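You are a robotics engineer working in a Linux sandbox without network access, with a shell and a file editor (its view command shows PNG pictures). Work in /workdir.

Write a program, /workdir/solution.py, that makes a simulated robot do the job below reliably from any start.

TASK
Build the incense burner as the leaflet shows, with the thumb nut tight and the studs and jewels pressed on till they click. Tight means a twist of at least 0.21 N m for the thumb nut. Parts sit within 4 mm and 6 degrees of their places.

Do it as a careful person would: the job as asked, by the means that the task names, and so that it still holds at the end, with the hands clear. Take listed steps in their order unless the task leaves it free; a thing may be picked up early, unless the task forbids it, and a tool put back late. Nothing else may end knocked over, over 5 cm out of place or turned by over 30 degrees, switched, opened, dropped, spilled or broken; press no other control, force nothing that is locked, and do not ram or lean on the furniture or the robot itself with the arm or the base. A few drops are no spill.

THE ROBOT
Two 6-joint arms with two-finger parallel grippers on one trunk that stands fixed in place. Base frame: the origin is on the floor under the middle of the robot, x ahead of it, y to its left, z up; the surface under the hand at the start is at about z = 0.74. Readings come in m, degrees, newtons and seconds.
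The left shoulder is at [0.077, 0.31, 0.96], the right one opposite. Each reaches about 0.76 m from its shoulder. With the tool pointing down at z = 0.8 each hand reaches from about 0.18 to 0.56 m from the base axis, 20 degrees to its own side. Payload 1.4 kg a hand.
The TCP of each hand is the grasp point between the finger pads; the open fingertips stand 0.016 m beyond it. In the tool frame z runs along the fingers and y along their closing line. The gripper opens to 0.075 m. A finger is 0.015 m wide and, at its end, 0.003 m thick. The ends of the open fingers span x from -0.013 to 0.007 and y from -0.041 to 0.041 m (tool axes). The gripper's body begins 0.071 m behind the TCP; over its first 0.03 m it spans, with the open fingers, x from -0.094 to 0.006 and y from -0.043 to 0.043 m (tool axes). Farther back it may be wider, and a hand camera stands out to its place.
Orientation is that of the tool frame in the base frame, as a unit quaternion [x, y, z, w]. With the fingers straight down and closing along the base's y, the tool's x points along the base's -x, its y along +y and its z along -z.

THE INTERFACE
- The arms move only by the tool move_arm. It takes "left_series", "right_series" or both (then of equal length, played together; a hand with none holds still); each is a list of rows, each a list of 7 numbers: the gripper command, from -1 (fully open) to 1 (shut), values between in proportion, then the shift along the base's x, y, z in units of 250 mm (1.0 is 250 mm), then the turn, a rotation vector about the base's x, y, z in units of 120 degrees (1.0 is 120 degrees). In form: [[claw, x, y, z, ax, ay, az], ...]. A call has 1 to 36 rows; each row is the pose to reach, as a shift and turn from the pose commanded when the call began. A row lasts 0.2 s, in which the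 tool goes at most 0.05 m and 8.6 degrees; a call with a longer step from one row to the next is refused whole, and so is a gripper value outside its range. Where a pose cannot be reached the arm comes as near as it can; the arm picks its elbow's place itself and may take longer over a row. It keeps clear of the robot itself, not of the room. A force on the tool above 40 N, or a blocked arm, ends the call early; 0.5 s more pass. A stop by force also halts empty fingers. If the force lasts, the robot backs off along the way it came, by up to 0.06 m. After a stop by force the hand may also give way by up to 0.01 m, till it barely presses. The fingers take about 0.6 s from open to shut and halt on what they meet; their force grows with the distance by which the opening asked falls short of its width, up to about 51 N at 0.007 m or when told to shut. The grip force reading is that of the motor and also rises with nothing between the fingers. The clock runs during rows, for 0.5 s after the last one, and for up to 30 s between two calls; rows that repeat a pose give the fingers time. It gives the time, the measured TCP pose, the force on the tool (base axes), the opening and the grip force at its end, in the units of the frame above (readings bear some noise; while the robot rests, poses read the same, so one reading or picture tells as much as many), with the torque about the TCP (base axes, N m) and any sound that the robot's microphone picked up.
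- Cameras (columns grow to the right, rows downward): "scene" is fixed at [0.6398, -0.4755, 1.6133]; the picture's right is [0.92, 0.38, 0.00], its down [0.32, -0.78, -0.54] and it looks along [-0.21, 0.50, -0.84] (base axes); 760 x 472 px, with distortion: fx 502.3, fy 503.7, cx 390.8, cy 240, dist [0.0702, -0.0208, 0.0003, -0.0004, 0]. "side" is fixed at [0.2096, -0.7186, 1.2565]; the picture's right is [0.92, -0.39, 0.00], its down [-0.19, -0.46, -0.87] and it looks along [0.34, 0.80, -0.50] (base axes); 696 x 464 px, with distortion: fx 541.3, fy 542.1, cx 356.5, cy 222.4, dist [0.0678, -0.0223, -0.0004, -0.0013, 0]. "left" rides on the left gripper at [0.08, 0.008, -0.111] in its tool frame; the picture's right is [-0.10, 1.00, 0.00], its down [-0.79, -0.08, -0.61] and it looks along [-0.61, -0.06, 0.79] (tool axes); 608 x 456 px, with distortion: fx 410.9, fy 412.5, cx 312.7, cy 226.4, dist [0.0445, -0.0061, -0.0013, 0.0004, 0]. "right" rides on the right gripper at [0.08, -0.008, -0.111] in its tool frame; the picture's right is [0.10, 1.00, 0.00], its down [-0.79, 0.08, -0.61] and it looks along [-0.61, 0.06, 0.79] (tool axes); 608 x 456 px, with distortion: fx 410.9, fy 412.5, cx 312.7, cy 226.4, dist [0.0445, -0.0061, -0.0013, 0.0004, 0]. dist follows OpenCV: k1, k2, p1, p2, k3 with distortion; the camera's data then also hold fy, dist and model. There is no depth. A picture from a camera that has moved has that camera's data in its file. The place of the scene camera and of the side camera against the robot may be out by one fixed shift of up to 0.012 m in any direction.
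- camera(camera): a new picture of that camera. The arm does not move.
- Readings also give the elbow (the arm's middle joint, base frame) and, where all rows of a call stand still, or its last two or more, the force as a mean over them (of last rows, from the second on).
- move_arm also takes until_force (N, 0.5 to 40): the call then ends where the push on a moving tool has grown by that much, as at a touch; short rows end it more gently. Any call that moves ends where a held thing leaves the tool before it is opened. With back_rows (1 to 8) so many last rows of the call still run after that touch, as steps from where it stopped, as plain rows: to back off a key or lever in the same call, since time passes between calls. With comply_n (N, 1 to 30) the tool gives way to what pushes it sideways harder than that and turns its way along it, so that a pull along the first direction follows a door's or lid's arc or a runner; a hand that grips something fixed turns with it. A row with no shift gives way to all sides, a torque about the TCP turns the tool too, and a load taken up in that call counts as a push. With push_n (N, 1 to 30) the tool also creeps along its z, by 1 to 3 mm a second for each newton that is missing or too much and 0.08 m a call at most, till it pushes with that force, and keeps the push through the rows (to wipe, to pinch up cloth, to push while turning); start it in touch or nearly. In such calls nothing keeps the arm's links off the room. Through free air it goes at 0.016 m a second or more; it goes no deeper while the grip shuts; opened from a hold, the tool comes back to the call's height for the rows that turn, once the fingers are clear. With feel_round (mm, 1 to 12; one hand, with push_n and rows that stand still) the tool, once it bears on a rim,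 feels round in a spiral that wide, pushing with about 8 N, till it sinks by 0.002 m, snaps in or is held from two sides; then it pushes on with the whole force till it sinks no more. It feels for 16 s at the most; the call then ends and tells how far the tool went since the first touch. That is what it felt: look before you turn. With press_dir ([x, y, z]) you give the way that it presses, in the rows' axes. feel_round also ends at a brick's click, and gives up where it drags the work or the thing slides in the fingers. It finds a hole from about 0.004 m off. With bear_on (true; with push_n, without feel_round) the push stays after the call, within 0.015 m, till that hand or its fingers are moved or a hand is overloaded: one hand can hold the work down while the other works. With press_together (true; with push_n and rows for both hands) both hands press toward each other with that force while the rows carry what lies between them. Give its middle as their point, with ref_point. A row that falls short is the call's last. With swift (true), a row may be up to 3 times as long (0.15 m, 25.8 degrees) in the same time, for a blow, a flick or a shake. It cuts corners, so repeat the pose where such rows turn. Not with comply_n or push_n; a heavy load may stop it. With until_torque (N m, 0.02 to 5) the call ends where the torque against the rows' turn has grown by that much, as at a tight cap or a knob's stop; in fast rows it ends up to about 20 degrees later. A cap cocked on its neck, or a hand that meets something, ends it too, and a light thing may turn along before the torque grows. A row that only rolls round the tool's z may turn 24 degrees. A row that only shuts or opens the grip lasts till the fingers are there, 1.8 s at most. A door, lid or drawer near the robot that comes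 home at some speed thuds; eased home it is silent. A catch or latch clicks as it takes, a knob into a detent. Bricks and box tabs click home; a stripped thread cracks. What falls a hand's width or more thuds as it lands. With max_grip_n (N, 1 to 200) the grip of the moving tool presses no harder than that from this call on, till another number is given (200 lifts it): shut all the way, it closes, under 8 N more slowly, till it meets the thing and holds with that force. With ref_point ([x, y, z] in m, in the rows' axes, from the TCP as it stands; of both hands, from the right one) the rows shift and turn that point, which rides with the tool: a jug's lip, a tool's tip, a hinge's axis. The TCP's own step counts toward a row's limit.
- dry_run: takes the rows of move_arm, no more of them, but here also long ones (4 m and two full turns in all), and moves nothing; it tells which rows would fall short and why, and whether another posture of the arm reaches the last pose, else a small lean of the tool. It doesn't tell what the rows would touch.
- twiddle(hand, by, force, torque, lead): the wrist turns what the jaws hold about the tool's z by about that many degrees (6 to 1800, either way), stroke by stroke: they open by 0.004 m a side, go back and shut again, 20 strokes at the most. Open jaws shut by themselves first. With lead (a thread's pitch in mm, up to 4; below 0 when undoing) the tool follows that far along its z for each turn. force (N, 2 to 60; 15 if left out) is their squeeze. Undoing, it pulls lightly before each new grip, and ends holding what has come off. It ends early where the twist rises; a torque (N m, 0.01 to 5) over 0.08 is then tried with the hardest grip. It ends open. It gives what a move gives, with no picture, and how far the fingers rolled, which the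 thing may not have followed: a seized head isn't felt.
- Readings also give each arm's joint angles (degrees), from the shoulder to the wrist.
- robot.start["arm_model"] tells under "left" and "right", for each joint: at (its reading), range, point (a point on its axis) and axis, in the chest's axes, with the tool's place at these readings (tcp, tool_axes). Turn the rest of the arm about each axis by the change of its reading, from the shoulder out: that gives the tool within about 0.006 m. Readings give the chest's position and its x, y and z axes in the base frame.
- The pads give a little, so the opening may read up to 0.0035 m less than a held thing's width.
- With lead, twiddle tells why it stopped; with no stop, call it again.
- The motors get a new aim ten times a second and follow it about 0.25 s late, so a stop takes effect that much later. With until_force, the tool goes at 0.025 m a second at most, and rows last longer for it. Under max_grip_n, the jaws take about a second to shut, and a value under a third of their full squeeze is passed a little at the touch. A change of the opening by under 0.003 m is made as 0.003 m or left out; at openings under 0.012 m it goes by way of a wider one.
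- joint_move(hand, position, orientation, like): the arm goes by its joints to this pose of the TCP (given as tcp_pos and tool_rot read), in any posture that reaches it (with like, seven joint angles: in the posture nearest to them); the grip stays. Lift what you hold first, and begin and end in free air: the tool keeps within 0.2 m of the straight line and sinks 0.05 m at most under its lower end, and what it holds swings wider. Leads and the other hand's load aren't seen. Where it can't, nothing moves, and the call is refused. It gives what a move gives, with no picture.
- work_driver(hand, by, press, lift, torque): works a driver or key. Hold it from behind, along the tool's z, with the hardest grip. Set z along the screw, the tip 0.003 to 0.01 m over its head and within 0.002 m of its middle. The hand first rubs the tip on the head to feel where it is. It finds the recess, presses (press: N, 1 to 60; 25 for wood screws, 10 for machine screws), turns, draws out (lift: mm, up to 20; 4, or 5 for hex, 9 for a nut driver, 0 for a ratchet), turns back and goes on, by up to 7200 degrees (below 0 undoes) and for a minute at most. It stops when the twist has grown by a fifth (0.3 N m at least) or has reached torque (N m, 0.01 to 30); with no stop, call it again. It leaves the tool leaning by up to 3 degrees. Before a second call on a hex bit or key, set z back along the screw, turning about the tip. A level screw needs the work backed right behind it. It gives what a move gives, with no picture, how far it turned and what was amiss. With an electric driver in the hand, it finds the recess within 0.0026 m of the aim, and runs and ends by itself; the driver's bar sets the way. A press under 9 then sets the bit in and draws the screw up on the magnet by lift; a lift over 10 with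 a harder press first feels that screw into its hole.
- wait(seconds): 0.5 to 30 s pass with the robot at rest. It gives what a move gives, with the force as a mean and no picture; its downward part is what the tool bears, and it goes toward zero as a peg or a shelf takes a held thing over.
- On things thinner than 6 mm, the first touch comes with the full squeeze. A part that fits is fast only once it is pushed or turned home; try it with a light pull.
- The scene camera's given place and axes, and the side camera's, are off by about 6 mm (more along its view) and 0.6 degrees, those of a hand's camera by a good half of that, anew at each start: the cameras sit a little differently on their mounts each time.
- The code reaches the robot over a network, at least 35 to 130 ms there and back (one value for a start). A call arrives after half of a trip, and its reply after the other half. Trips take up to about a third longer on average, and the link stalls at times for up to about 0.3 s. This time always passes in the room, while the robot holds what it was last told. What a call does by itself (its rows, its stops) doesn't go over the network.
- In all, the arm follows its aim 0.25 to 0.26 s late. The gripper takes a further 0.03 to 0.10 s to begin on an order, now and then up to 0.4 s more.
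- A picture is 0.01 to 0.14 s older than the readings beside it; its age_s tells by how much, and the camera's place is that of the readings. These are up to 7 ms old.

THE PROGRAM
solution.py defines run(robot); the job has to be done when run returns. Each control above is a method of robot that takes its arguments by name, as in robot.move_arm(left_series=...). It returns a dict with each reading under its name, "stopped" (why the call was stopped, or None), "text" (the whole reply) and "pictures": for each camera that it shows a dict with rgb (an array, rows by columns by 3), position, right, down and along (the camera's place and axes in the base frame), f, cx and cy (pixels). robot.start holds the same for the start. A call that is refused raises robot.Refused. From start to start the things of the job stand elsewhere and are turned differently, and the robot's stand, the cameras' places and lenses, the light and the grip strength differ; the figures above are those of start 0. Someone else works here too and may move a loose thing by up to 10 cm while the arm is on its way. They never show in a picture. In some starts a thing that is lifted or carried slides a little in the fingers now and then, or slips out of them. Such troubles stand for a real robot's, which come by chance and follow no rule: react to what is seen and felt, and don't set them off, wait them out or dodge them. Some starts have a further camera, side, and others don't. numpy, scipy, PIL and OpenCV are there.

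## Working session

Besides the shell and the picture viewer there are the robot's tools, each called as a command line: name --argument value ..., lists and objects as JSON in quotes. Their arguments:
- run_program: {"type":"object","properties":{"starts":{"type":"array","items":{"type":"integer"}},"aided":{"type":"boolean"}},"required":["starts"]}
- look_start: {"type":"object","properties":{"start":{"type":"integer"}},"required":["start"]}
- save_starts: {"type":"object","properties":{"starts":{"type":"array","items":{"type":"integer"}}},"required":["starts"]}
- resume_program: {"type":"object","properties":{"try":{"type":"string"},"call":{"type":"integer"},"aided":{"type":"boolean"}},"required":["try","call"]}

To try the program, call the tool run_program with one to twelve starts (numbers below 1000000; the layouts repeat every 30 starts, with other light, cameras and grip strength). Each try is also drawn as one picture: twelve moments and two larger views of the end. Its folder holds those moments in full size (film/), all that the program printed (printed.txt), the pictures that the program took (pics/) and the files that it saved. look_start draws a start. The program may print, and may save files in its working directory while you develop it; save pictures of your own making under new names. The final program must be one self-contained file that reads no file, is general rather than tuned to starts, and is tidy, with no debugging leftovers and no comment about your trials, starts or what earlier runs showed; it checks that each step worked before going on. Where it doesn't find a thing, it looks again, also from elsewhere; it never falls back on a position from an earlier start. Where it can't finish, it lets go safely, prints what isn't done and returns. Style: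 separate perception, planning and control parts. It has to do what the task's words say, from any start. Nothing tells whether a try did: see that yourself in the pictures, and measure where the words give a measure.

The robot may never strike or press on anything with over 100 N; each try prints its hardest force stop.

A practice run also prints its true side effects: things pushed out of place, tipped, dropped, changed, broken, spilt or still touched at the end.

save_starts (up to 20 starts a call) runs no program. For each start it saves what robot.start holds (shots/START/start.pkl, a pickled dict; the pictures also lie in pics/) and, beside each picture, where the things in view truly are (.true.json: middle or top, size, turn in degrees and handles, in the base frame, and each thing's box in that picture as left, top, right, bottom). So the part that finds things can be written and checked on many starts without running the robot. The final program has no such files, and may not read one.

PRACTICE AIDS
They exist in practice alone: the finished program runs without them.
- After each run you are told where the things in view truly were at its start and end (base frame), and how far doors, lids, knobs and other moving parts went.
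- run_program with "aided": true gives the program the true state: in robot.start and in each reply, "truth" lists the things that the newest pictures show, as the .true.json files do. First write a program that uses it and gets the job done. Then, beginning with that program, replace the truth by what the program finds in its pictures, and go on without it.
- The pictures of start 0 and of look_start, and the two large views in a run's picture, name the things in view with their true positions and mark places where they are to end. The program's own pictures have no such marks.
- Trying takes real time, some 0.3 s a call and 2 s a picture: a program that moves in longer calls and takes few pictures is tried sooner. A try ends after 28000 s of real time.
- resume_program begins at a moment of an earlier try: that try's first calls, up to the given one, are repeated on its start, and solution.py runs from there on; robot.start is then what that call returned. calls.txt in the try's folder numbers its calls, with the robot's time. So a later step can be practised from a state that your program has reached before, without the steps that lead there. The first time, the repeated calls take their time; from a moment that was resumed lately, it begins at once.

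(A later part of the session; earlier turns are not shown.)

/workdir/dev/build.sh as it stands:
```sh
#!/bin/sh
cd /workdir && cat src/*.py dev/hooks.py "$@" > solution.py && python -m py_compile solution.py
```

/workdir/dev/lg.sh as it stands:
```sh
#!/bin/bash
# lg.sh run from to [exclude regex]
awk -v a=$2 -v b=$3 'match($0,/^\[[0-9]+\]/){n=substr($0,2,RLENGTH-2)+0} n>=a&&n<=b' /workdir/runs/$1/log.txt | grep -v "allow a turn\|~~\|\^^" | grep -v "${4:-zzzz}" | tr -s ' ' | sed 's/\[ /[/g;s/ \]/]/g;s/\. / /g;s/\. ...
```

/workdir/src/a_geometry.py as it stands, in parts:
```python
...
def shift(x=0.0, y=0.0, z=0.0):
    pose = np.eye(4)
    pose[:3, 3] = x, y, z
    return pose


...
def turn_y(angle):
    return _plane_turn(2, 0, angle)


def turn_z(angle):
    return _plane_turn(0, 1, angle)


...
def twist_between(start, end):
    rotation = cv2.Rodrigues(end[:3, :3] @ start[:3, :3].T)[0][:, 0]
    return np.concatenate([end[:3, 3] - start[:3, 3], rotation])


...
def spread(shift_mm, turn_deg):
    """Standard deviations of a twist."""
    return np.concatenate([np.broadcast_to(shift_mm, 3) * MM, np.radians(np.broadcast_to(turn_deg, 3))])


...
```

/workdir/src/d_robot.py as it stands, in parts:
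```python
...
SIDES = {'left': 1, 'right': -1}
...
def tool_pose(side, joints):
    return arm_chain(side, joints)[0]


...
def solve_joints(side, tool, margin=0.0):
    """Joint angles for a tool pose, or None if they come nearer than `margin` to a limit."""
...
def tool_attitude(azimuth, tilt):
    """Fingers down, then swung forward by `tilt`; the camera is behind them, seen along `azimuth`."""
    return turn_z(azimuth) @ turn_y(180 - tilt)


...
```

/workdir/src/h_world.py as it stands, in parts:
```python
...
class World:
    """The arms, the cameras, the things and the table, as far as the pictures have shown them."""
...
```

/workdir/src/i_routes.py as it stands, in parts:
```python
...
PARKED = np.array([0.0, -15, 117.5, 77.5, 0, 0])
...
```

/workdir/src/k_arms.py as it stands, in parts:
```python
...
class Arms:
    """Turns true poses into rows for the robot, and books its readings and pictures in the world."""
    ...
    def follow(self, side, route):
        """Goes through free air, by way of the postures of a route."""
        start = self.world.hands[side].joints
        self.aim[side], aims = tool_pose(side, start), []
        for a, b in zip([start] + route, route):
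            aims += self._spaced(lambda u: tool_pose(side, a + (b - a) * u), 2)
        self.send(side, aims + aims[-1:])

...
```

```bash
cd /workdir && N=45 dev/lg.sh 012_start44 121 160; grep "##\|TEXT" runs/012_start44/log.txt | tr -s ' ' | cut -c1-260 | head -30
```

```text
[121] resumed /workdir/runs/011_start44/cp/0121_stud.pkl
[122] fit right foot n168 sup 0.70 surprise 0.8 [-0 0.1 -0 0 0.2 -0]
[122] fit right stud n96 sup 0.82 surprise 0.4 [0 0.2 -0.1 -0 0 0]
[124] fit right foot n147 sup 0.69 surprise 0.8 [-0.3 0 -0.7 -0.1 0 0.1]
[124] fit right stud n81 sup 0.62 surprise 0.7 [0 0.1 -0.1 -0.2 0.1 0]
[124] ## peck [0.6 -0.5 13.7] [3.5 -1.2 5.5] seen [3.7 -1.7 6.2] [-0.6, -0.6, 3.7]
[126] fit right foot n169 sup 0.70 surprise 2.8 [0.2 -1.4 1 -0.1 -0 0.6]
[126] fit right stud n99 sup 0.64 surprise 0.9 [0.1 0 0 -0.3 0.1 0]
[127] nudge r [0.9 1.9 4.4] -> [0 1.7 3.5 0.3 0 -0.5] F [0.3, 1.3, -0.2]
[128] nudge r [0 1.7 3.5] -> [0 0.5 2.1 0.1 -0.3 -0.1] F [0.4, 0.3, 0.7]
[129] nudge r [0 0.5 2.1] -> [-0.9 0.6 1.5 0 -0.3 0.4] F [2.1, 3.7, -1.7]
[130] fit right foot n168 sup 0.71 surprise 2.4 [-1.4 0.8 -0.1 0.2 0 0.2]
[130] fit right stud n100 sup 0.65 surprise 0.8 [0.1 -0.1 0.1 -0.2 0.1 -0]
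[131] nudge r [0.6 0.1 1.5] -> [-0.7 0.1 -1.1 0.2 0.1 0.2] F [-2.0, -4.8, -0.6]
[133] fit right foot n142 sup 0.70 surprise 1.5 [0.5 -0.8 -0.9 0.1 -0.1 -0.1]
[133] fit right stud n76 sup 0.79 surprise 0.7 [-0.1 -0 -0.1 0 0.1 0]
[133] ## rosette [0.2 0.7 12] [1.2 -1.7 4.3] seen [1.8 -1.1 5.1] [-1.3, -1.8, 3.1]
[135] fit right foot n150 sup 0.38 surprise 4.4 [-0.2 -2 -0.6 -0.8 -0.7 1.1]
[135] fit right stud n79 sup 0.77 surprise 0.7 [-0.1 -0 -0.1 0 0.1 -0]
[136] nudge r [-2.8 -5.7 -6.4] -> [3.4 4.6 11.5 1.3 -0.6 -0] F [2.1, 5.2, 0.0]
[137] nudge r [3.4 4.6 11.5] -> [1.6 1.8 7.2 0.9 -0.5 -0.1] F [-0.6, -1.1, 0.1]
[138] nudge r [1.6 1.8 7.2] -> [0.6 0.2 1.6 -0.1 -0.2 0] F [-0.3, -1.3, 0.1]
[139] fit right foot n168 sup 0.35 surprise 6.0 [1 -2 -2.5 -0.8 -0.7 1.9]
[139] fit right stud n96 sup 0.79 surprise 0.6 [-0.1 -0.1 0.1 0.1 0 0]
[140] nudge r [0.6 0.1 1.7] -> [-0 -0.6 -1.3 -0.3 0.3 -0] F [-1.6, -2.7, -0.2]
[141] TEXT move_arm None ['the right tool went since the first touch: [0.0001, 0.0002, -0.0001]']
[142] fit right foot n143 sup 0.51 surprise 6.0 [-1.4 -6.3 -0.1 -1.6 -0.5 2.2]
[142] fit right stud n80 sup 0.82 surprise 1.0 [-0.1 0.1 0.1 0 0.2 0]
[142] ## feel [-0.7 0.1 11.7] [0.9 -2.7 7.3] seen [0.9 -2.6 7.3] [-0.6, -0.7, 10.4]
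[148] fit right foot n166 sup 0.51 surprise 5.5 [-0.6 -6.3 1.6 -1.5 -0.5 2.3]
[148] fit right stud n95 sup 0.79 surprise 1.1 [-0.1 0.1 0 0.1 0.1 -0]
[149] nudge r [-1.6 -10.5 0.9] -> [3.2 2.8 8.4 1 -0.3 -0.2] F [-0.8, -0.9, 0.4]
[150] nudge r [3.2 2.8 8.4] -> [-0.1 -1.3 -0.3 -0.2 -0.1 0] F [-0.7, -3.6, 1.0]
[151] nudge r [-0.1 -1.3 -0.3] -> [0.2 -0.9 0.1 -0.2 -0.2 -0.1] F [-1.1, -1.4, 0.2]
[152] fit right foot n163 sup 0.47 surprise 5.9 [-3.1 -5.8 1.2 -1.4 -0.3 2.4]
[152] fit right stud n95 sup 0.83 surprise 1.0 [-0.1 0.2 0.1 0.1 0.1 0]
[153] nudge r [0.2 -0.9 0.1] -> [-0.8 1.2 0.8 0.2 0.1 0.1] F [2.4, 4.2, -0.9]
[154] nudge r [-0.8 1.2 0.8] -> [0.1 0.9 0.3 0.2 0.2 -0] F [-0.1, 1.0, 0.0]
[155] nudge r [0.1 0.9 0.3] -> [0.3 -0.2 -0.3 -0.3 -0.1 -0] F [0.4, 0.1, 1.3]
[157] fit right foot n150 sup 0.53 surprise 5.2 [-2.4 -5.5 0.3 -1.5 -0.4 2.6]
[157] fit right stud n80 sup 0.82 surprise 0.9 [-0.1 0.1 0 -0 0.1 -0]
[157] ## peck [-0.3 -0.3 12.7] [-0.1 -0.4 7.6] seen [-0.1 -0.4 7.6] [1.0, -1.2, 7.5]
[159] fit right foot n167 sup 0.48 surprise 4.6 [-2 -4.9 1.3 -1.5 -0.5 2.5]
[159] fit right stud n95 sup 0.80 surprise 1.0 [-0.2 0.1 0 0 0.1 -0]
[160] nudge r [-1.7 -4.7 -2.5] -> [1.3 2.1 2.5 0.2 -0.1 -0.1] F [0.8, 1.9, -1.4]
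[124] ## peck [ 0.6 -0.5 13.7] [ 3.5 -1.2 5.5] seen [ 3.7 -1.7 6.2] [-0.6, -0.6, 3.7]
[133] ## rosette [ 0.2 0.7 12. ] [ 1.2 -1.7 4.3] seen [ 1.8 -1.1 5.1] [-1.3, -1.8, 3.1]
[141] TEXT move_arm None ['the right tool went since the first touch: [0.0001, 0.0002, -0.0001]']
[142] ## feel [-0.7 0.1 11.7] [ 0.9 -2.7 7.3] seen [ 0.9 -2.6 7.3] [-0.6, -0.7, 10.4]
[157] ## peck [-0.3 -0.3 12.7] [-0.1 -0.4 7.6] seen [-0.1 -0.4 7.6] [1.0, -1.2, 7.5]
[168] ## rosette [ 0.7 -0.6 14.6] [ 0.6 -0.6 4.5] seen [ 1.2 -0.6 5.3] [0.1, -0.4, 5.4]
[178] TEXT move_arm None ['the right tool went since the first touch: [0.0, 0.0004, -0.0028]']
[179] ## feel [ 0.6 -0.4 13. ] [ 2.5 -1.4 1.6] seen [ 2.4 -0.7 1.9] [-3.9, -7.5, 8.7]
[192] ## peck [ 0.3 -0.2 13.3] [ 2.6 -2.2 3.3] seen [ 2.3 -0.8 1.6] [0.7, 1.8, 2.6]
[203] ## rosette [ 0.8 0.4 13.2] [1.5 1.3 2.1] seen [ 2.2 -0.8 1.8] [2.1, 4.9, 0.9]
[211] TEXT move_arm None ['the right tool went since the first touch: [0.0001, 0.0001, -0.0014]']
[212] ## feel [ 0.3 -0.4 13.8] [ 2.7 -2.4 -0.5] seen [ 2.3 -0.8 0.5] [-1.4, -1.9, 9.1]
[227] ## peck [ 0.1 0.3 12. ] [1. 0.7 1.8] seen [ 2.1 -0.8 0.8] [-0.5, -0.5, 2.2]
[238] ## rosette [ 0.2 -0.4 14.4] [ 2.8 -0.7 0.7] seen [ 2.2 -0.8 0.9] [0.1, -0.5, 2.4]
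[244] TEXT move_arm stopped in row 3 (right hand): it sank and bears again, or is held from two sides; the commanded pose is now the measured one ['the right tool went since the first touch: [-0.0001, 0.0, -0.0012]', 'heard: snap', 'stopped in row 3 (right han
[245] ## feel [ 0.2 -0.3 14. ] [ 6.5 -3.7 0.4] seen [ 2.1 -0.9 -0.1] [0.0, 1.4, -0.6]
[258] ## peck [ 0.3 -0.5 12.3] [1.9 0.2 0.1] seen [ 2.1 -0.9 0.1] [0.5, -0.3, 1.3]
[269] ## rosette [-0.2 0.8 10.4] [ 0.1 -0.4 -0.1] seen [ 2. -0.7 0.5] [0.1, 0.2, 1.9]
[279] TEXT move_arm None ['the right tool went since the first touch: [0.0002, 0.0001, -0.0017]']
[280] ## feel [ 0.9 -0.4 14.4] [ 6.1 -3.2 -1.5] seen [ 1.9 -0.8 -0.6] [-1.7, -4.8, 6.2]
```

```bash
cd /workdir
cat > dev/x3.py <<'E'
def experiment(robot):
    import re
    w=World();A=Arms(robot,w);rng=np.random.default_rng(1);out=[]
    for h in SIDES: A.gap_asked[h]=.02;A.follow(h,[PARKED])
    def probe(tag,T):
        q=solve_joints('right',T,0)
        if q is None: return 0
        q0=w.hands['right'].joints;Q=[q0+(q-q0)*u for u in np.linspace(0,1,31)[1:]]
        rows=[[.4]+(twist_between(A.aim['right'],tool_pose('right',x))/spread(250,120)).tolist() for x in Q]
        try: txt=robot._r.dry_run(right_series=rows)['text']
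        except robot.Refused as e: txt='REF'+str(e)
        out.append((tag,w.hands['left'].joints,Q,txt));return 1
    def many(tag,n,lo,hi):
        while n>0:
            x,y,z,az,ti,ro=rng.uniform(lo,hi);n-=probe(tag,shift(x,y,z)@tool_attitude(az,ti)@turn_z(ro))
    many('park',70,[.25,.08,.76,0,0,-30],[.42,.3,1,120,45,30])
    many('self',90,[.17,-.5,.76,-60,-30,-90],[.32,0,1,120,60,90])
    for q in ([-32,11,132,-57,-55,6],[-10,20,110,20,-50,60]):
        A.follow('left',[np.array([q[0],-10,110,q[3],q[4],q[5]],float)]);T=w.hands['left'].pose;n=40
        while n>0:
            a=rng.uniform(-1,1,6);n-=probe('meet',T@shift(0,0,.016)@turn_y(50*a[0])@turn_z(180*a[1])@turn_y(180+30*a[2])@shift(0,0,-.018))
    pickle.dump(out,open('dry.pkl','wb'))
E
dev/build.sh dev/x3.py
```

```text
(no output)
```

run_program --starts '[9]' --aided true

```text
start 9: the program ran to its end; ended at 32 s after 245 calls; force stops 0; side effects: none; picture: runs/013_start9/film.png
truly, at the start (base frame, m): burner foot middle [0.532, 0.075, 0.822], turned 72.0 degrees; brass band middle [0.328, 0.464, 0.745], turned -146.0 degrees; turned bead middle [0.425, 0.387, 0.756], turned -173.0 degrees; brass band middle [0.584, 0.482, 0.745], turned 14.0 degrees; flared neck middle [0.656, 0.347, 0.752], turned 65.0 degrees; square capital middle [0.582, 0.231, 0.753], turned -105.0 degrees; thick washer middle [0.439, 0.231, 0.743], turned 123.0 degrees; burner body middle [0.643, -0.101, 0.79], turned -105.0 degrees; brass liner middle [0.605, -0.319, 0.758], turned -39.0 degrees; iron grate middle [0.479, -0.246, 0.75], turned 95.0 degrees; pierced lid middle [0.487, -0.345, 0.766], turned -153.0 degrees; thumb nut middle [0.524, 0.341, 0.747], turned 148.0 degrees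; brass corner stud middle [0.488, -0.039, 0.749], turned 180.0 degrees; red jewel middle [0.429, 0.321, 0.746], turned 170.0 degrees; brass corner stud middle [0.398, 0.066, 0.749], turned -49.0 degrees; red jewel middle [0.295, 0.222, 0.746], turned -143.0 degrees
truly, at the end (base frame, m): burner foot middle [0.532, 0.075, 0.822], turned 72.0 degrees; brass band middle [0.328, 0.464, 0.745], turned -146.0 degrees; turned bead middle [0.425, 0.387, 0.756], turned -173.0 degrees; brass band middle [0.584, 0.482, 0.745], turned 14.0 degrees; flared neck middle [0.656, 0.347, 0.752], turned 65.0 degrees; square capital middle [0.582, 0.231, 0.753], turned -105.0 degrees; thick washer middle [0.439, 0.231, 0.743], turned 123.0 degrees; burner body middle [0.643, -0.101, 0.79], turned -105.0 degrees; brass liner middle [0.605, -0.319, 0.758], turned -39.0 degrees; iron grate middle [0.479, -0.246, 0.75], turned 95.0 degrees; pierced lid middle [0.487, -0.345, 0.766], turned -153.0 degrees; thumb nut middle [0.524, 0.341, 0.747], turned 148.0 degrees; brass corner stud middle [0.488, -0.039, 0.749], turned 180.0 degrees; red jewel middle [0.429, 0.321, 0.746], turned 170.0 degrees; brass corner stud middle [0.398, 0.066, 0.749], turned -49.0 degrees; red jewel middle [0.295, 0.222, 0.746], turned -143.0 degrees
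```

```bash
cd /workdir && ls && wc -l src/* dev/*.py && cat dev/build.sh dev/lg.sh
```

```text
__pycache__
dev
pics
runs
shots
solution.py
src
start0
   141 src/a_geometry.py
   193 src/b_shapes.py
    44 src/c_parts.py
   133 src/d_robot.py
   255 src/e_picture.py
   144 src/f_detect.py
   148 src/g_belief.py
   246 src/h_world.py
   120 src/i_routes.py
   266 src/j_plans.py
   117 src/k_arms.py
   134 src/l_skills.py
    38 dev/ba0.py
    79 dev/base0.py
    31 dev/campose.py
    31 dev/colstat.py
    40 dev/dims.py
    14 dev/e1.py
    38 dev/e2.py
    32 dev/e3.py
    36 dev/e4.py
    27 dev/e5.py
     7 dev/errfield.py
    45 dev/errfit.py
    48 dev/fingers.py
    45 dev/fitdims.py
    17 dev/footviews.py
    19 dev/grid.py
    76 dev/hooks.py
    25 dev/kin_check.py
    38 dev/load.py
    15 dev/mont.py
     9 dev/montage.py
    14 dev/ortho.py
    13 dev/reach.py
    16 dev/stats.py
    31 dev/survey_test.py
    14 dev/t1.py
     6 dev/t2.py
    20 dev/t3.py
     6 dev/t4.py
    15 dev/t5.py
    13 dev/t6.py
     8 dev/t7.py
    22 dev/t8.py
    18 dev/viewplan.py
    43 dev/x1.py
    25 dev/x2.py
    22 dev/x3.py
    46 dev/xlib.py
  2983 total
#!/bin/sh
cd /workdir && cat src/*.py dev/hooks.py "$@" > solution.py && python -m py_compile solution.py
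#!/bin/bash
# lg.sh run from to [exclude regex]
awk -v a=$2 -v b=$3 'match($0,/^\[[0-9]+\]/){n=substr($0,2,RLENGTH-2)+0} n>=a&&n<=b' /workdir/runs/$1/log.txt | grep -v "allow a turn\|~~\|\^^" | grep -v "${4:-zzzz}" | tr -s ' ' | sed 's/\[ /[/g;s/ \]/]/g;s/\. / /g;s/\.\]/]/g' | cut -c1-${W:-170} | head -${N:-70}
```

```bash
cd /workdir && cat src/a_geometry.py src/c_parts.py
```

```text
"""Builds the incense burner of the leaflet with two arms.

Sections: geometry, the kit's shapes, the robot's model, perception, planning,
control, and the steps of the job. Lengths are metres and angles degrees,
except in the shape tables (millimetres) and in twists (radians).
"""
import itertools
import math
import os

os.environ.setdefault('OPENBLAS_NUM_THREADS', '1')

import cv2
import numpy as np

cv2.setNumThreads(1)

# =============================================================================
# Geometry
# =============================================================================

MM = 0.001
TABLE_Z = 0.74
UP = np.array([0.0, 0.0, 1.0])


def norm(v):
    return math.sqrt(float(np.dot(v, v)))


def unit(v):
    v = np.asarray(v, float)
    return v / np.maximum(np.linalg.norm(v, axis=-1, keepdims=True), 1e-12)


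def wrap(angle, period=360.0):
    return (angle + period / 2) % period - period / 2


def heading(v):
    return math.degrees(math.atan2(v[1], v[0]))


def angle_between(a, b):
    return math.degrees(math.acos(max(-1.0, min(1.0, np.dot(a, b) / (norm(a) * norm(b))))))


def shift(x=0.0, y=0.0, z=0.0):
    pose = np.eye(4)
    pose[:3, 3] = x, y, z
    return pose


def _plane_turn(i, j, angle):
    c, s = math.cos(math.radians(angle)), math.sin(math.radians(angle))
    pose = np.eye(4)
    pose[i, i], pose[i, j], pose[j, i], pose[j, j] = c, -s, s, c
    return pose


def turn_x(angle):
    return _plane_turn(1, 2, angle)


def turn_y(angle):
    return _plane_turn(2, 0, angle)


def turn_z(angle):
    return _plane_turn(0, 1, angle)


def inverse(pose):
    out = np.eye(4)
    out[:3, :3] = pose[:3, :3].T
    out[:3, 3] = -pose[:3, 3] @ pose[:3, :3]
    return out


def apply(pose, points):
    return np.asarray(points) @ pose[:3, :3].T + pose[:3, 3]


def moved(pose, offset=(0, 0, 0), rotation=None):
    """The pose shifted, and turned about its own origin by a rotation vector."""
    out = pose.copy()
    out[:3, 3] += offset
    if rotation is not None:
        out[:3, :3] = cv2.Rodrigues(np.array(rotation, float))[0] @ pose[:3, :3]
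    return out


def twisted(pose, twist):
    return moved(pose, twist[:3], twist[3:])


def twist_between(start, end):
    rotation = cv2.Rodrigues(end[:3, :3] @ start[:3, :3].T)[0][:, 0]
    return np.concatenate([end[:3, 3] - start[:3, 3], rotation])


def cross_matrix(v):
    return np.array([[0, -v[2], v[1]], [v[2], 0, -v[0]], [-v[1], v[0], 0]])


def lever(offset):
    """Carries a twist about one point over to a point that lies `offset` from it."""
    out = np.eye(6)
    out[:3, 3:] = -cross_matrix(offset)
    return out


def twist_axes(rotation):
    out = np.zeros((6, 6))
    out[:3, :3] = out[3:, 3:] = rotation
    return out


def pose_from_reading(position, quaternion):
    q = unit(quaternion)
    k = cross_matrix(q[:3])
    pose = shift(*position)
    pose[:3, :3] = np.eye(3) + 2 * q[3] * k + 2 * k @ k
    return pose


def spread(shift_mm, turn_deg):
    """Standard deviations of a twist."""
    return np.concatenate([np.broadcast_to(shift_mm, 3) * MM, np.radians(np.broadcast_to(turn_deg, 3))])


def along_polyline(corners, spacing):
    """Evenly spread points on a polyline, with their tangents."""
    points, tangents = [], []
    for a, b in zip(corners[:-1], corners[1:]):
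        count = max(1, round(norm(b - a) / spacing))
        points.append(a + np.outer((np.arange(count) + 0.5) / count, b - a))
        tangents.append(np.tile(unit(b - a), (count, 1)))
    return np.concatenate(points), np.concatenate(tangents)


STUD_SEAT = at_mm(58, 58, 19.7)
JEWEL_SEAT = at_mm(33.4, 0, 30.7) @ turn_y(37)
WINDOW = at_mm(38, 0, 50) @ turn_y(96.3)


def body_rim(inset):
    corners = [(43.5, inset - 43.5, 99.7), (43.5, -33, 99.7), (42.4, -22, 89.6)]
    line = np.array(corners + [(x, -y, z) for x, y, z in corners[::-1]]) - [inset, 0, 0]
    return line * MM, UP


SHAPES = {shape.name: shape for shape in [
    Shape('foot', [Solid('square', WOOD, [(0, 0), (72, 0), (72, 7), (70, 7), (70, 19.7), (47.7, 19.7), (16, 44), (0, 44)]),
                   rod('square', GREY, 5.9, 44, 143.5), rod('round', GREY, 2.9, 143.5, 164),
                   rod('round', BRASS, 2.2, 0, 5.7, pose=JEWEL_SEAT, fourfold=True)],
          [(circle(2.6, STUD_SEAT), UP)], period=90, coloured=(-1, 40 * MM)),
    Shape('stud', [Solid('round', BRASS, [(0, -10), (1.2, -10), (2.2, -9), (2.2, 0), (0, 0)], crisp=False),
                   Solid('round', BRASS, [(0, 0), (7, 0), (7, 7.6), (0.3, 12), (0, 12)])]),
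    Shape('jewel', [rod('round', BRASS, 7.9, 0, 8),
                    Solid('round', RED, [(0, 8), (6.9, 8), (3.8, 12), (0, 12)], crisp=False)]),
    Shape('band', [Solid('round', BRASS, [(8.9, 0), (14, 0), (18.8, 1.3), (18.8, 8.7), (14, 10), (8.9, 10)])]),
    Shape('bead', [Solid('round', CREAM, [(8.8, 0), (11.3, 0), (17.5, 3.3), (21.7, 8), (23.8, 12.5), (23.8, 19.5),
                                          (21.7, 24), (17.5, 28.7), (11.3, 32), (8.8, 32)])]),
    Shape('neck', [Solid('round', WOOD, [(8.9, 0), (13, 0), (13, 8), (27.7, 14.7), (27.7, 24), (8.9, 24)])]),
    Shape('capital', [Solid('square', WOOD, [(6.5, 0), (41.7, 0), (42, 10), (23.4, 10), (23.5, 26), (6.5, 26)])],
          period=90),
    Shape('washer', [rod('round', GREY, 12.9, 0, 6, bore=3.4)], coloured=(5 * MM, 1)),
    Shape('nut', [Solid('round', GREY, [(2.8, 6.5), (14.2, 6.5), (14.2, 14.2), (2.8, 15)]),
                  rod('round', GREY, 6, 0, 6.5, bore=2.8, outlined=False)], coloured=(14 * MM, 1)),
    Shape('body', [Solid('square', CREAM, [(24.6, 0), (32.3, 0), (42.4, 89.6), (34.7, 89.6)]),
                   rod('square', CREAM, 3, 89.6, 99, pose=at_mm(39.5, 37, 0), stretch=2, fourfold=True, outlined=False)],
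          [body_rim(0), body_rim(7.7), (circle(10.8, WINDOW), WINDOW[:3, 2])], period=90, edges_below=88 * MM),
    Shape('liner', [Solid('square', BRASS, [(0, 0), (25.4, 0), (29.2, 36), (28.2, 36), (24.6, 1.5), (0, 1.5)]),
                    rod('square', BRASS, 7.4, 35, 36, pose=at_mm(36.6, 0, 0), stretch=7.8, fourfold=True)], period=90),
    Shape('grate', [rod('round', GREY, 21, 0, 1.5), rod('round', GREY, 4, 1.5, 9, outlined=False),
                    rod('round', GREY, 6.3, 9, 21)]),
    Shape('lid', [Solid('square', BRASS, [(0, 0), (26, 0), (26, 7.6), (30.5, 7.6), (30.5, 8.2), (7.9, 30), (0, 30)]),
                  Solid('round', BRASS, [(0, 30), (5.4, 30), (5.4, 34), (8.7, 36.4), (8.7, 46.8), (0.5, 53), (0, 53)])],
          period=90),
    Shape('strip', [rod('square', CREAM, 15, 0, 12, stretch=65)], period=180),
]}
COUNTS = {name: {'stud': 4, 'jewel': 4, 'band': 2}.get(name, 1) for name in SHAPES}
```

```bash
cd /workdir && cat src/b_shapes.py src/d_robot.py
```

```text
# =============================================================================
# The kit's shapes
# =============================================================================

TABLE, BRASS, WOOD, CREAM, RED, GREY = range(6)
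QUARTERS = [turn_z(90 * k) for k in range(4)]


class Solid:
    """A round or square solid, given by its anticlockwise (radius, height) profile."""

    CELL = 0.25 * MM
    BORDER = 24

    def __init__(self, form, colour, profile, pose=None, fourfold=False, stretch=0.0, outlined=True, crisp=True):
        self.round = form == 'round'
        self.colour, self.fourfold, self.outlined, self.crisp = colour, fourfold, outlined, crisp
        self.profile = np.array(profile, float) * MM
        self.stretch = stretch * MM
        self.pose = np.eye(4) if pose is None else pose
        self.to_local = None if pose is None else inverse(pose)
        self.copies = [q @ self.pose for q in QUARTERS] if fourfold else [self.pose]
        side = unit(np.roll(self.profile, -1, 0) - self.profile)
        self.normals = np.stack([side[:, 1], -side[:, 0]], 1)
        self._tabulate_distance()

    def _tabulate_distance(self):
        self.floor = self.profile[:, 1].min() - self.BORDER * self.CELL
        cells = (self.profile - [0, self.floor]) / self.CELL
        width, height = (cells.max(0) + self.BORDER).astype(int)
        inside = np.zeros((height, width), np.uint8)
        cv2.fillPoly(inside, [np.round(cells).astype(np.int32)], 1)
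        depth, height_over = (cv2.distanceTransform(m, cv2.DIST_L2, 5) for m in (inside, 1 - inside))
        self.table = (height_over - np.maximum(depth - 1, 0)) * self.CELL

    def distance(self, points):
        """Signed distance of points from the surface, negative inside."""
        if self.fourfold:
            a, b = np.abs(points[..., 0]), np.abs(points[..., 1])
            points = np.stack([np.maximum(a, b), np.minimum(a, b), points[..., 2]], -1)
        if self.to_local is not None:
            points = apply(self.to_local, points)
        x, y = np.abs(points[..., 0]), np.abs(points[..., 1])
        radius = np.sqrt(x * x + y * y) if self.round else np.maximum(x, y - self.stretch)
        u, v = radius / self.CELL + 0.5, (points[..., 2] - self.floor) / self.CELL + 0.5
        cu = np.minimum(u, self.table.shape[1] - 1)
        cv = np.minimum(np.maximum(v, 0), self.table.shape[0] - 1)
        return self.table[cv.astype(int), cu.astype(int)] + np.sqrt((u - cu) ** 2 + (v - cv) ** 2) * self.CELL

    def _ring(self, radius, height, spacing):
        """Points round the solid at one level, with outward directions."""
        if self.round:
            angle = np.linspace(0, 2 * math.pi, max(10, int(2 * math.pi * radius / spacing)), endpoint=False)
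            outward = np.stack([np.cos(angle), np.sin(angle), 0 * angle], 1)
            return outward * radius + height * UP, outward
        points, tangents = along_polyline(self._corners(radius, height)[[0, 1, 2, 3, 0]], spacing)
        return points, np.cross(tangents, UP)

    def _corners(self, radius, height):
        signs = np.array([[1, 1, 1], [-1, 1, 1], [-1, -1, 1], [1, -1, 1]])
        return signs * [radius, radius + self.stretch, height]

    def creases(self, spacing):
        """Rows of (point, tangent, normal of one face, normal of the other face)."""
        rows = []
        for i, (radius, height) in enumerate(self.profile):
            before, after = self.normals[i - 1], self.normals[i]
            if radius > 0:
                points, outward = self._ring(radius, height, spacing)
                faces = [outward * n[0] + UP * n[1] for n in (before, after)]
                rows.append(np.stack([points, np.cross(UP, outward), *faces], 1))
            following = self.profile[(i + 1) % len(self.profile)]
            if not self.round and radius > 0 and abs(after[0]) > 0.1:
                for k in range(4):
                    ends = [self._corners(*level)[k] for level in ((radius, height), following)]
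                    points, tangents = along_polyline(ends, spacing)
                    faces = [np.tile(QUARTERS[j % 4][:3, 0] * after[0] + UP * after[1], (len(points), 1))
                             for j in (k, k + 1)]
                    rows.append(np.stack([points, tangents, *faces], 1))
        rows = np.concatenate(rows)
        return np.concatenate([rows @ c[:3, :3].T + np.outer([1, 0, 0, 0], c[:3, 3]) for c in self.copies])

    def limbs(self, eye, spacing):
        """Lines along which a round solid curves away from the eye: (points, tangents, normals)."""
        found = []
        for copy in self.copies if self.round else ():
            e = (eye - copy[:3, 3]) @ copy[:3, :3]
            reach, toward = math.hypot(e[0], e[1]) + 1e-9, math.atan2(e[1], e[0])
            for a, b, n in zip(self.profile, np.roll(self.profile, -1, 0), self.normals):
                cosine = (a[0] - n[1] * (e[2] - a[1]) / n[0]) / reach if n[0] > 0.1 else 1
                for sign in (-1, 1) if abs(cosine) < 1 else ():
                    angle = toward + sign * math.acos(cosine)
                    outward = copy[:3, 0] * math.cos(angle) + copy[:3, 1] * math.sin(angle)
                    ends = [copy[:3, 3] + outward * r + copy[:3, 2] * z for r, z in (a, b)]
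                    points, tangents = along_polyline(ends, spacing)
                    found.append((points, tangents, np.tile(outward * n[0] + copy[:3, 2] * n[1], (len(points), 1))))
        return found


def rod(form, colour, radius, bottom, top, bore=0.0, **options):
    return Solid(form, colour, [(bore, bottom), (radius, bottom), (radius, top), (bore, top)], **options)


def at_mm(x, y, z):
    return shift(x * MM, y * MM, z * MM)


def circle(radius, pose):
    angle = np.linspace(0, 2 * math.pi, 13)
    return apply(pose, np.stack([np.cos(angle), np.sin(angle), 0 * angle], 1) * radius * MM / math.cos(math.pi / 12))


class Shape:
    """A kind of part: solids, and marks (polyline, normal) that repeat on all four sides.

    `period` is the turn after which it looks the same (0: round); `coloured` is
    the range of heights in which it shows its main material.
    """

    def __init__(self, name, solids, marks=(), period=0, edges_below=1.0, coloured=(-1.0, 1.0)):
        self.name, self.solids, self.period = name, solids, period
        rows = [s.creases(3 * MM)[:, 0] for s in solids]
        cloud = np.concatenate(rows)
        self.low, self.high = cloud.min(0), cloud.max(0)
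        self.centre = np.array([0, 0, (self.low[2] + self.high[2]) / 2])
        self.size = np.linalg.norm(cloud - self.centre, axis=1).max()
        self.radius = np.linalg.norm(cloud[:, :2], axis=1).max()
        cell = min(max(self.size / 4, 4 * MM), 14 * MM)
        self.cloud = cloud[np.unique(np.round(cloud / cell), axis=0, return_index=True)[1]]
        plain = cloud[(cloud[:, 2] > coloured[0]) & (cloud[:, 2] < coloured[1])]
        directions = np.array([(turn_z(a) @ turn_y(b))[:3, 2] for a in range(15, 360, 30) for b in (15, 70, 110, 165)])
        self.bulk, *self.hulls = (c[np.unique((c @ directions.T).argmax(0))] for c in [plain] + rows)
        self.spacing = self.size / 18
        creases = [(s.creases(self.spacing), s.crisp) for s in solids if s.outlined]
        rows = [edges for edges, _ in creases]
        sharp = [crisp & (np.einsum('ij,ij->i', e[:, 2], e[:, 3]) < math.cos(math.radians(36))) for e, crisp in creases]
        low = np.concatenate(rows)[:, 0, 2] < edges_below
        rows, self.sharp = [np.concatenate(rows)[low]], np.concatenate(sharp)[low]
        for (line, normal), q in itertools.product(marks, QUARTERS):
            points, tangents = along_polyline(apply(q, line), self.spacing)
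            facing = np.tile(q[:3, :3] @ normal, (len(points), 1))
            rows.append(np.stack([points, tangents, facing, facing], 1))
        self.edges = np.concatenate(rows)
        self.sharp = np.concatenate([self.sharp, np.ones(len(self.edges) - len(self.sharp), bool)])

    def distance(self, points):
        return np.minimum.reduce([s.distance(points) for s in self.solids])

    def alike(self, pose, other):
        """Of the poses in which the shape looks the same as in `pose`, the one nearest to `other`."""
        between = pose[:3, :3].T @ other[:3, :3]
        spin = heading([between[0, 0] + between[1, 1], between[1, 0] - between[0, 1]])
        return pose @ turn_z(spin - wrap(spin, self.period) if self.period else spin)

    def first_hit(self, origins, directions, lengths):
        """How far rays go before they enter the shape; infinity for those that do not."""
        toward = self.centre - origins
        middle = np.einsum('ij,ij->i', toward, directions)
        half = np.sqrt(np.maximum(self.size ** 2 - np.einsum('ij,ij->i', toward, toward) + middle ** 2, 0))
        travelled, end = np.maximum(middle - half, 0), np.minimum(middle + half, lengths)
        hit = np.full(len(origins), np.inf)
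        live = np.flatnonzero(travelled < end)
        stride = np.arange(6) * min(max(self.size / 60, 0.4 * MM), 1.5 * MM)
        while len(live):
            reach = travelled[live, None] + stride
            gap = self.distance(origins[live, None] + directions[live, None] * reach[..., None])
            inside = gap < -0.1 * MM
            entered = inside.any(1)
            hit[live[entered]] = reach[entered, inside[entered].argmax(1)]
            travelled[live] = reach[:, -1] + np.maximum(gap[:, -1], stride[1])
            live = live[~entered & (travelled[live] < end[live])]
        return hit

    def hides(self, eye, points):
        sight = eye - points
        length = np.linalg.norm(sight, axis=1)
        return np.isfinite(self.first_hit(points, sight / length[:, None], length))

    def outline(self, eye):
        """The edges seen from `eye`: points, tangents and, on silhouettes, outward normals."""
        points, tangents, first, second = self.edges.transpose(1, 0, 2)
        sight = unit(eye - points)
        a, b = np.einsum('ij,ij->i', sight, first), np.einsum('ij,ij->i', sight, second)
        silhouette = (a > 0) != (b > 0)
        keep = silhouette | (self.sharp & (np.minimum(a, b) > 0.15))
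        pieces = [(points[keep], tangents[keep], (unit(first + second) * silhouette[:, None])[keep])]
        for solid in self.solids:
            pieces += solid.limbs(eye, self.spacing) if solid.outlined else []
        points, tangents, outward = (np.concatenate(column) for column in zip(*pieces))
        seen = ~self.hides(eye, points + outward * 0.3 * MM + unit(eye - points) * 0.5 * MM)
        return points[seen], tangents[seen], outward[seen]


# =============================================================================
# The robot's model
# =============================================================================

SIDES = {'left': 1, 'right': -1}
OTHER = {'left': 'right', 'right': 'left'}
FULL_GAP = 75 * MM
PAD = np.array([0, 0, 11]) * MM

# Joints: base turn, shoulder, elbow, wrist pitch, wrist yaw, wrist roll.
JOINT_LOW = np.array([-100.0, -60, 22, -88, -80, -118])
JOINT_HIGH = np.array([100.0, 118, 172, 88, 80, 118])
SHOULDER_OUT, UPPER_ARM, WRIST_LINK = 0.02, 0.264, 0.074
FOREARM, FOREARM_KINK = math.hypot(0.245, 0.06), math.atan2(0.06, 0.245)
WRIST_TO_TCP = np.array([0.044, 0.0, 0.1663])
LINK_MASSES = np.array([0.0, 1.2, 0.85, 0.46, 0.35, 0.6])
JOINT_STIFFNESS = np.array([80.0, 80, 80, 10, 10, 10])  # N m per radian of the motors
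JOINT_SAG = np.array([0.04, 0.04, 0.06, 0.5, 0.8, 0.5])  # degrees per N m behind the encoders

# What a hand's camera sees of one finger's outline; y counts from the pad.
FINGER_OUTLINE = np.array([(-31.1, 0.8, -13.0), (-5.6, -0.2, 15.0), (5.5, 0.15, 16.3), (6.3, 2.6, 16.7),
                           (6.35, 7.5, -11.3), (6.5, 20.7, -43.4)]) * MM
FINGER_BASE = np.array([(6, 2, -71), (6, 25, -71), (6, 24, -52), (-60, 2, -55), (-60, 24, -58)]) * MM


def arm_base(side):
    return np.array([0.06, 0.3 * SIDES[side], 0.96])


def joints_from_reading(side, angles):
    sign = -SIDES[side]
    return np.array([sign * angles[0], angles[1], angles[3], angles[4], sign * (90 - angles[5]), sign * angles[6]])


def arm_chain(side, joints):
    """The tool's pose, a point on each joint's axis, and those axes."""
    turn, shoulder, elbow, pitch, yaw, roll = np.radians(joints)
    out = np.array([math.cos(turn), math.sin(turn), 0.0])
    across = np.array([-out[1], out[0], 0.0])

    def leaning(angle):
        return out * math.sin(angle) + UP * math.cos(angle)

    link, link_up = leaning(shoulder + elbow + pitch), leaning(shoulder + elbow + pitch - math.pi / 2)
    points = np.cumsum([arm_base(side), out * SHOULDER_OUT, leaning(shoulder) * UPPER_ARM,
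                        leaning(shoulder + elbow - FOREARM_KINK) * FOREARM, link * WRIST_LINK, 0 * UP], 0)
    z, level_y = link * math.cos(yaw) + across * math.sin(yaw), across * math.cos(yaw) - link * math.sin(yaw)
    tool = np.eye(4)
    tool[:3, 0] = level_y * math.sin(roll) - link_up * math.cos(roll)
    tool[:3, 1] = level_y * math.cos(roll) + link_up * math.sin(roll)
    tool[:3, 2] = z
    tool[:3, 3] = points[5] + tool[:3, :3] @ WRIST_TO_TCP
    return tool, points, np.array([UP, across, across, across, link_up, z])


def tool_pose(side, joints):
    return arm_chain(side, joints)[0]


def arm_jacobian(side, joints):
    tool, points, axes = arm_chain(side, joints)
    return np.concatenate([np.cross(axes, tool[:3, 3] - points), axes], 1).T


def solve_joints(side, tool, margin=0.0):
    """Joint angles for a tool pose, or None if they come nearer than `margin` to a limit."""
    x, y, z = tool[:3, 3] - tool[:3, :3] @ WRIST_TO_TCP - arm_base(side)
    turn = math.atan2(y, x)
    c, s = math.cos(turn), math.sin(turn)
    sideways = tool[1, :3] * c - tool[0, :3] * s
    yaw = math.asin(max(-1.0, min(1.0, sideways[2])))
    roll = math.atan2(sideways[0], sideways[1])
    dip = math.atan2(-tool[2, 2], tool[0, 2] * c + tool[1, 2] * s)
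    reach, rise = math.hypot(x, y) - SHOULDER_OUT - WRIST_LINK * math.cos(dip), z + WRIST_LINK * math.sin(dip)
    cosine = (reach ** 2 + rise ** 2 - UPPER_ARM ** 2 - FOREARM ** 2) / (2 * UPPER_ARM * FOREARM)
    if abs(cosine) > 1:
        return None
    bend = math.acos(cosine)
    shoulder = math.atan2(reach, rise) - math.atan2(FOREARM * math.sin(bend), UPPER_ARM + FOREARM * cosine)
    elbow = bend + FOREARM_KINK
    joints = np.degrees([turn, shoulder, elbow, dip + math.pi / 2 - shoulder - elbow, yaw, roll])
    return joints if joint_margin(joints) >= margin else None


def joint_margin(joints):
    return min((joints - JOINT_LOW).min(), (JOINT_HIGH - joints).min())


def tool_attitude(azimuth, tilt):
    """Fingers down, then swung forward by `tilt`; the camera is behind them, seen along `azimuth`."""
    return turn_z(azimuth) @ turn_y(180 - tilt)


def gravity_torques(side, joints):
    tool, points, axes = arm_chain(side, joints)
    centres = np.array([points[0], (points[1] + points[2]) / 2, (points[2] + points[3]) / 2, points[4],
                        apply(tool, [-0.044, 0, -0.136]), apply(tool, [-0.024, 0, -0.076])])
    weights = np.outer(LINK_MASSES, -9.81 * UP)
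    return np.array([axes[j] @ np.cross(centres[j:] - points[j], weights[j:]).sum(0) for j in range(6)])


def _finger_balls():
    balls = []
    for z, back in ((14.8, -4.5), (11, -8), (6.5, -12), (1, -16.5), (-6, -22), (-15, -28), (-27, -36), (-43, -46),
                    (-59, -54)):
        radius = np.interp(-z, [-16, 11, 43, 59], [1.3, 3.75, 10.3, 12])
        count = math.ceil((6.4 - radius - back) / (1.3 * radius + 2)) + 1
        balls += [(x, radius, z, radius) for x in np.linspace(6.4 - radius, back, count)]
    return np.array(balls) * MM


# The hand as balls (x, y, z, radius): one finger, then its rail, motor, and camera on its stalk.
FINGER_BALLS = _finger_balls()
PALM_BALLS = np.array([(x, y, -87, 17) for x in (-10, -33, -56, -79) for y in (-33, -11, 11, 33)]
                      + [(-44, 0, z, 35) for z in (-125, -160)]
                      + [(12, 0, -148, 11), (34, 0, -141, 11), (56, 0, -134, 11), (86, 0, -121, 28)]) * MM


def hand_balls(gap):
    finger = FINGER_BALLS + [0, gap / 2, 0, 0]
    return np.concatenate([finger, finger * [1, -1, 1, 1], PALM_BALLS])


def link_balls(points):
    """Balls round the elbow, the forearm and the wrist."""
    centres = np.concatenate([np.linspace(points[2], points[3], 6), np.linspace(points[3], points[4], 3)[1:]])
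    return np.column_stack([centres, np.full(len(centres), 0.045)])


def carried(pose, balls):
    return np.column_stack([apply(pose, balls[:, :3]), balls[:, 3]])
```

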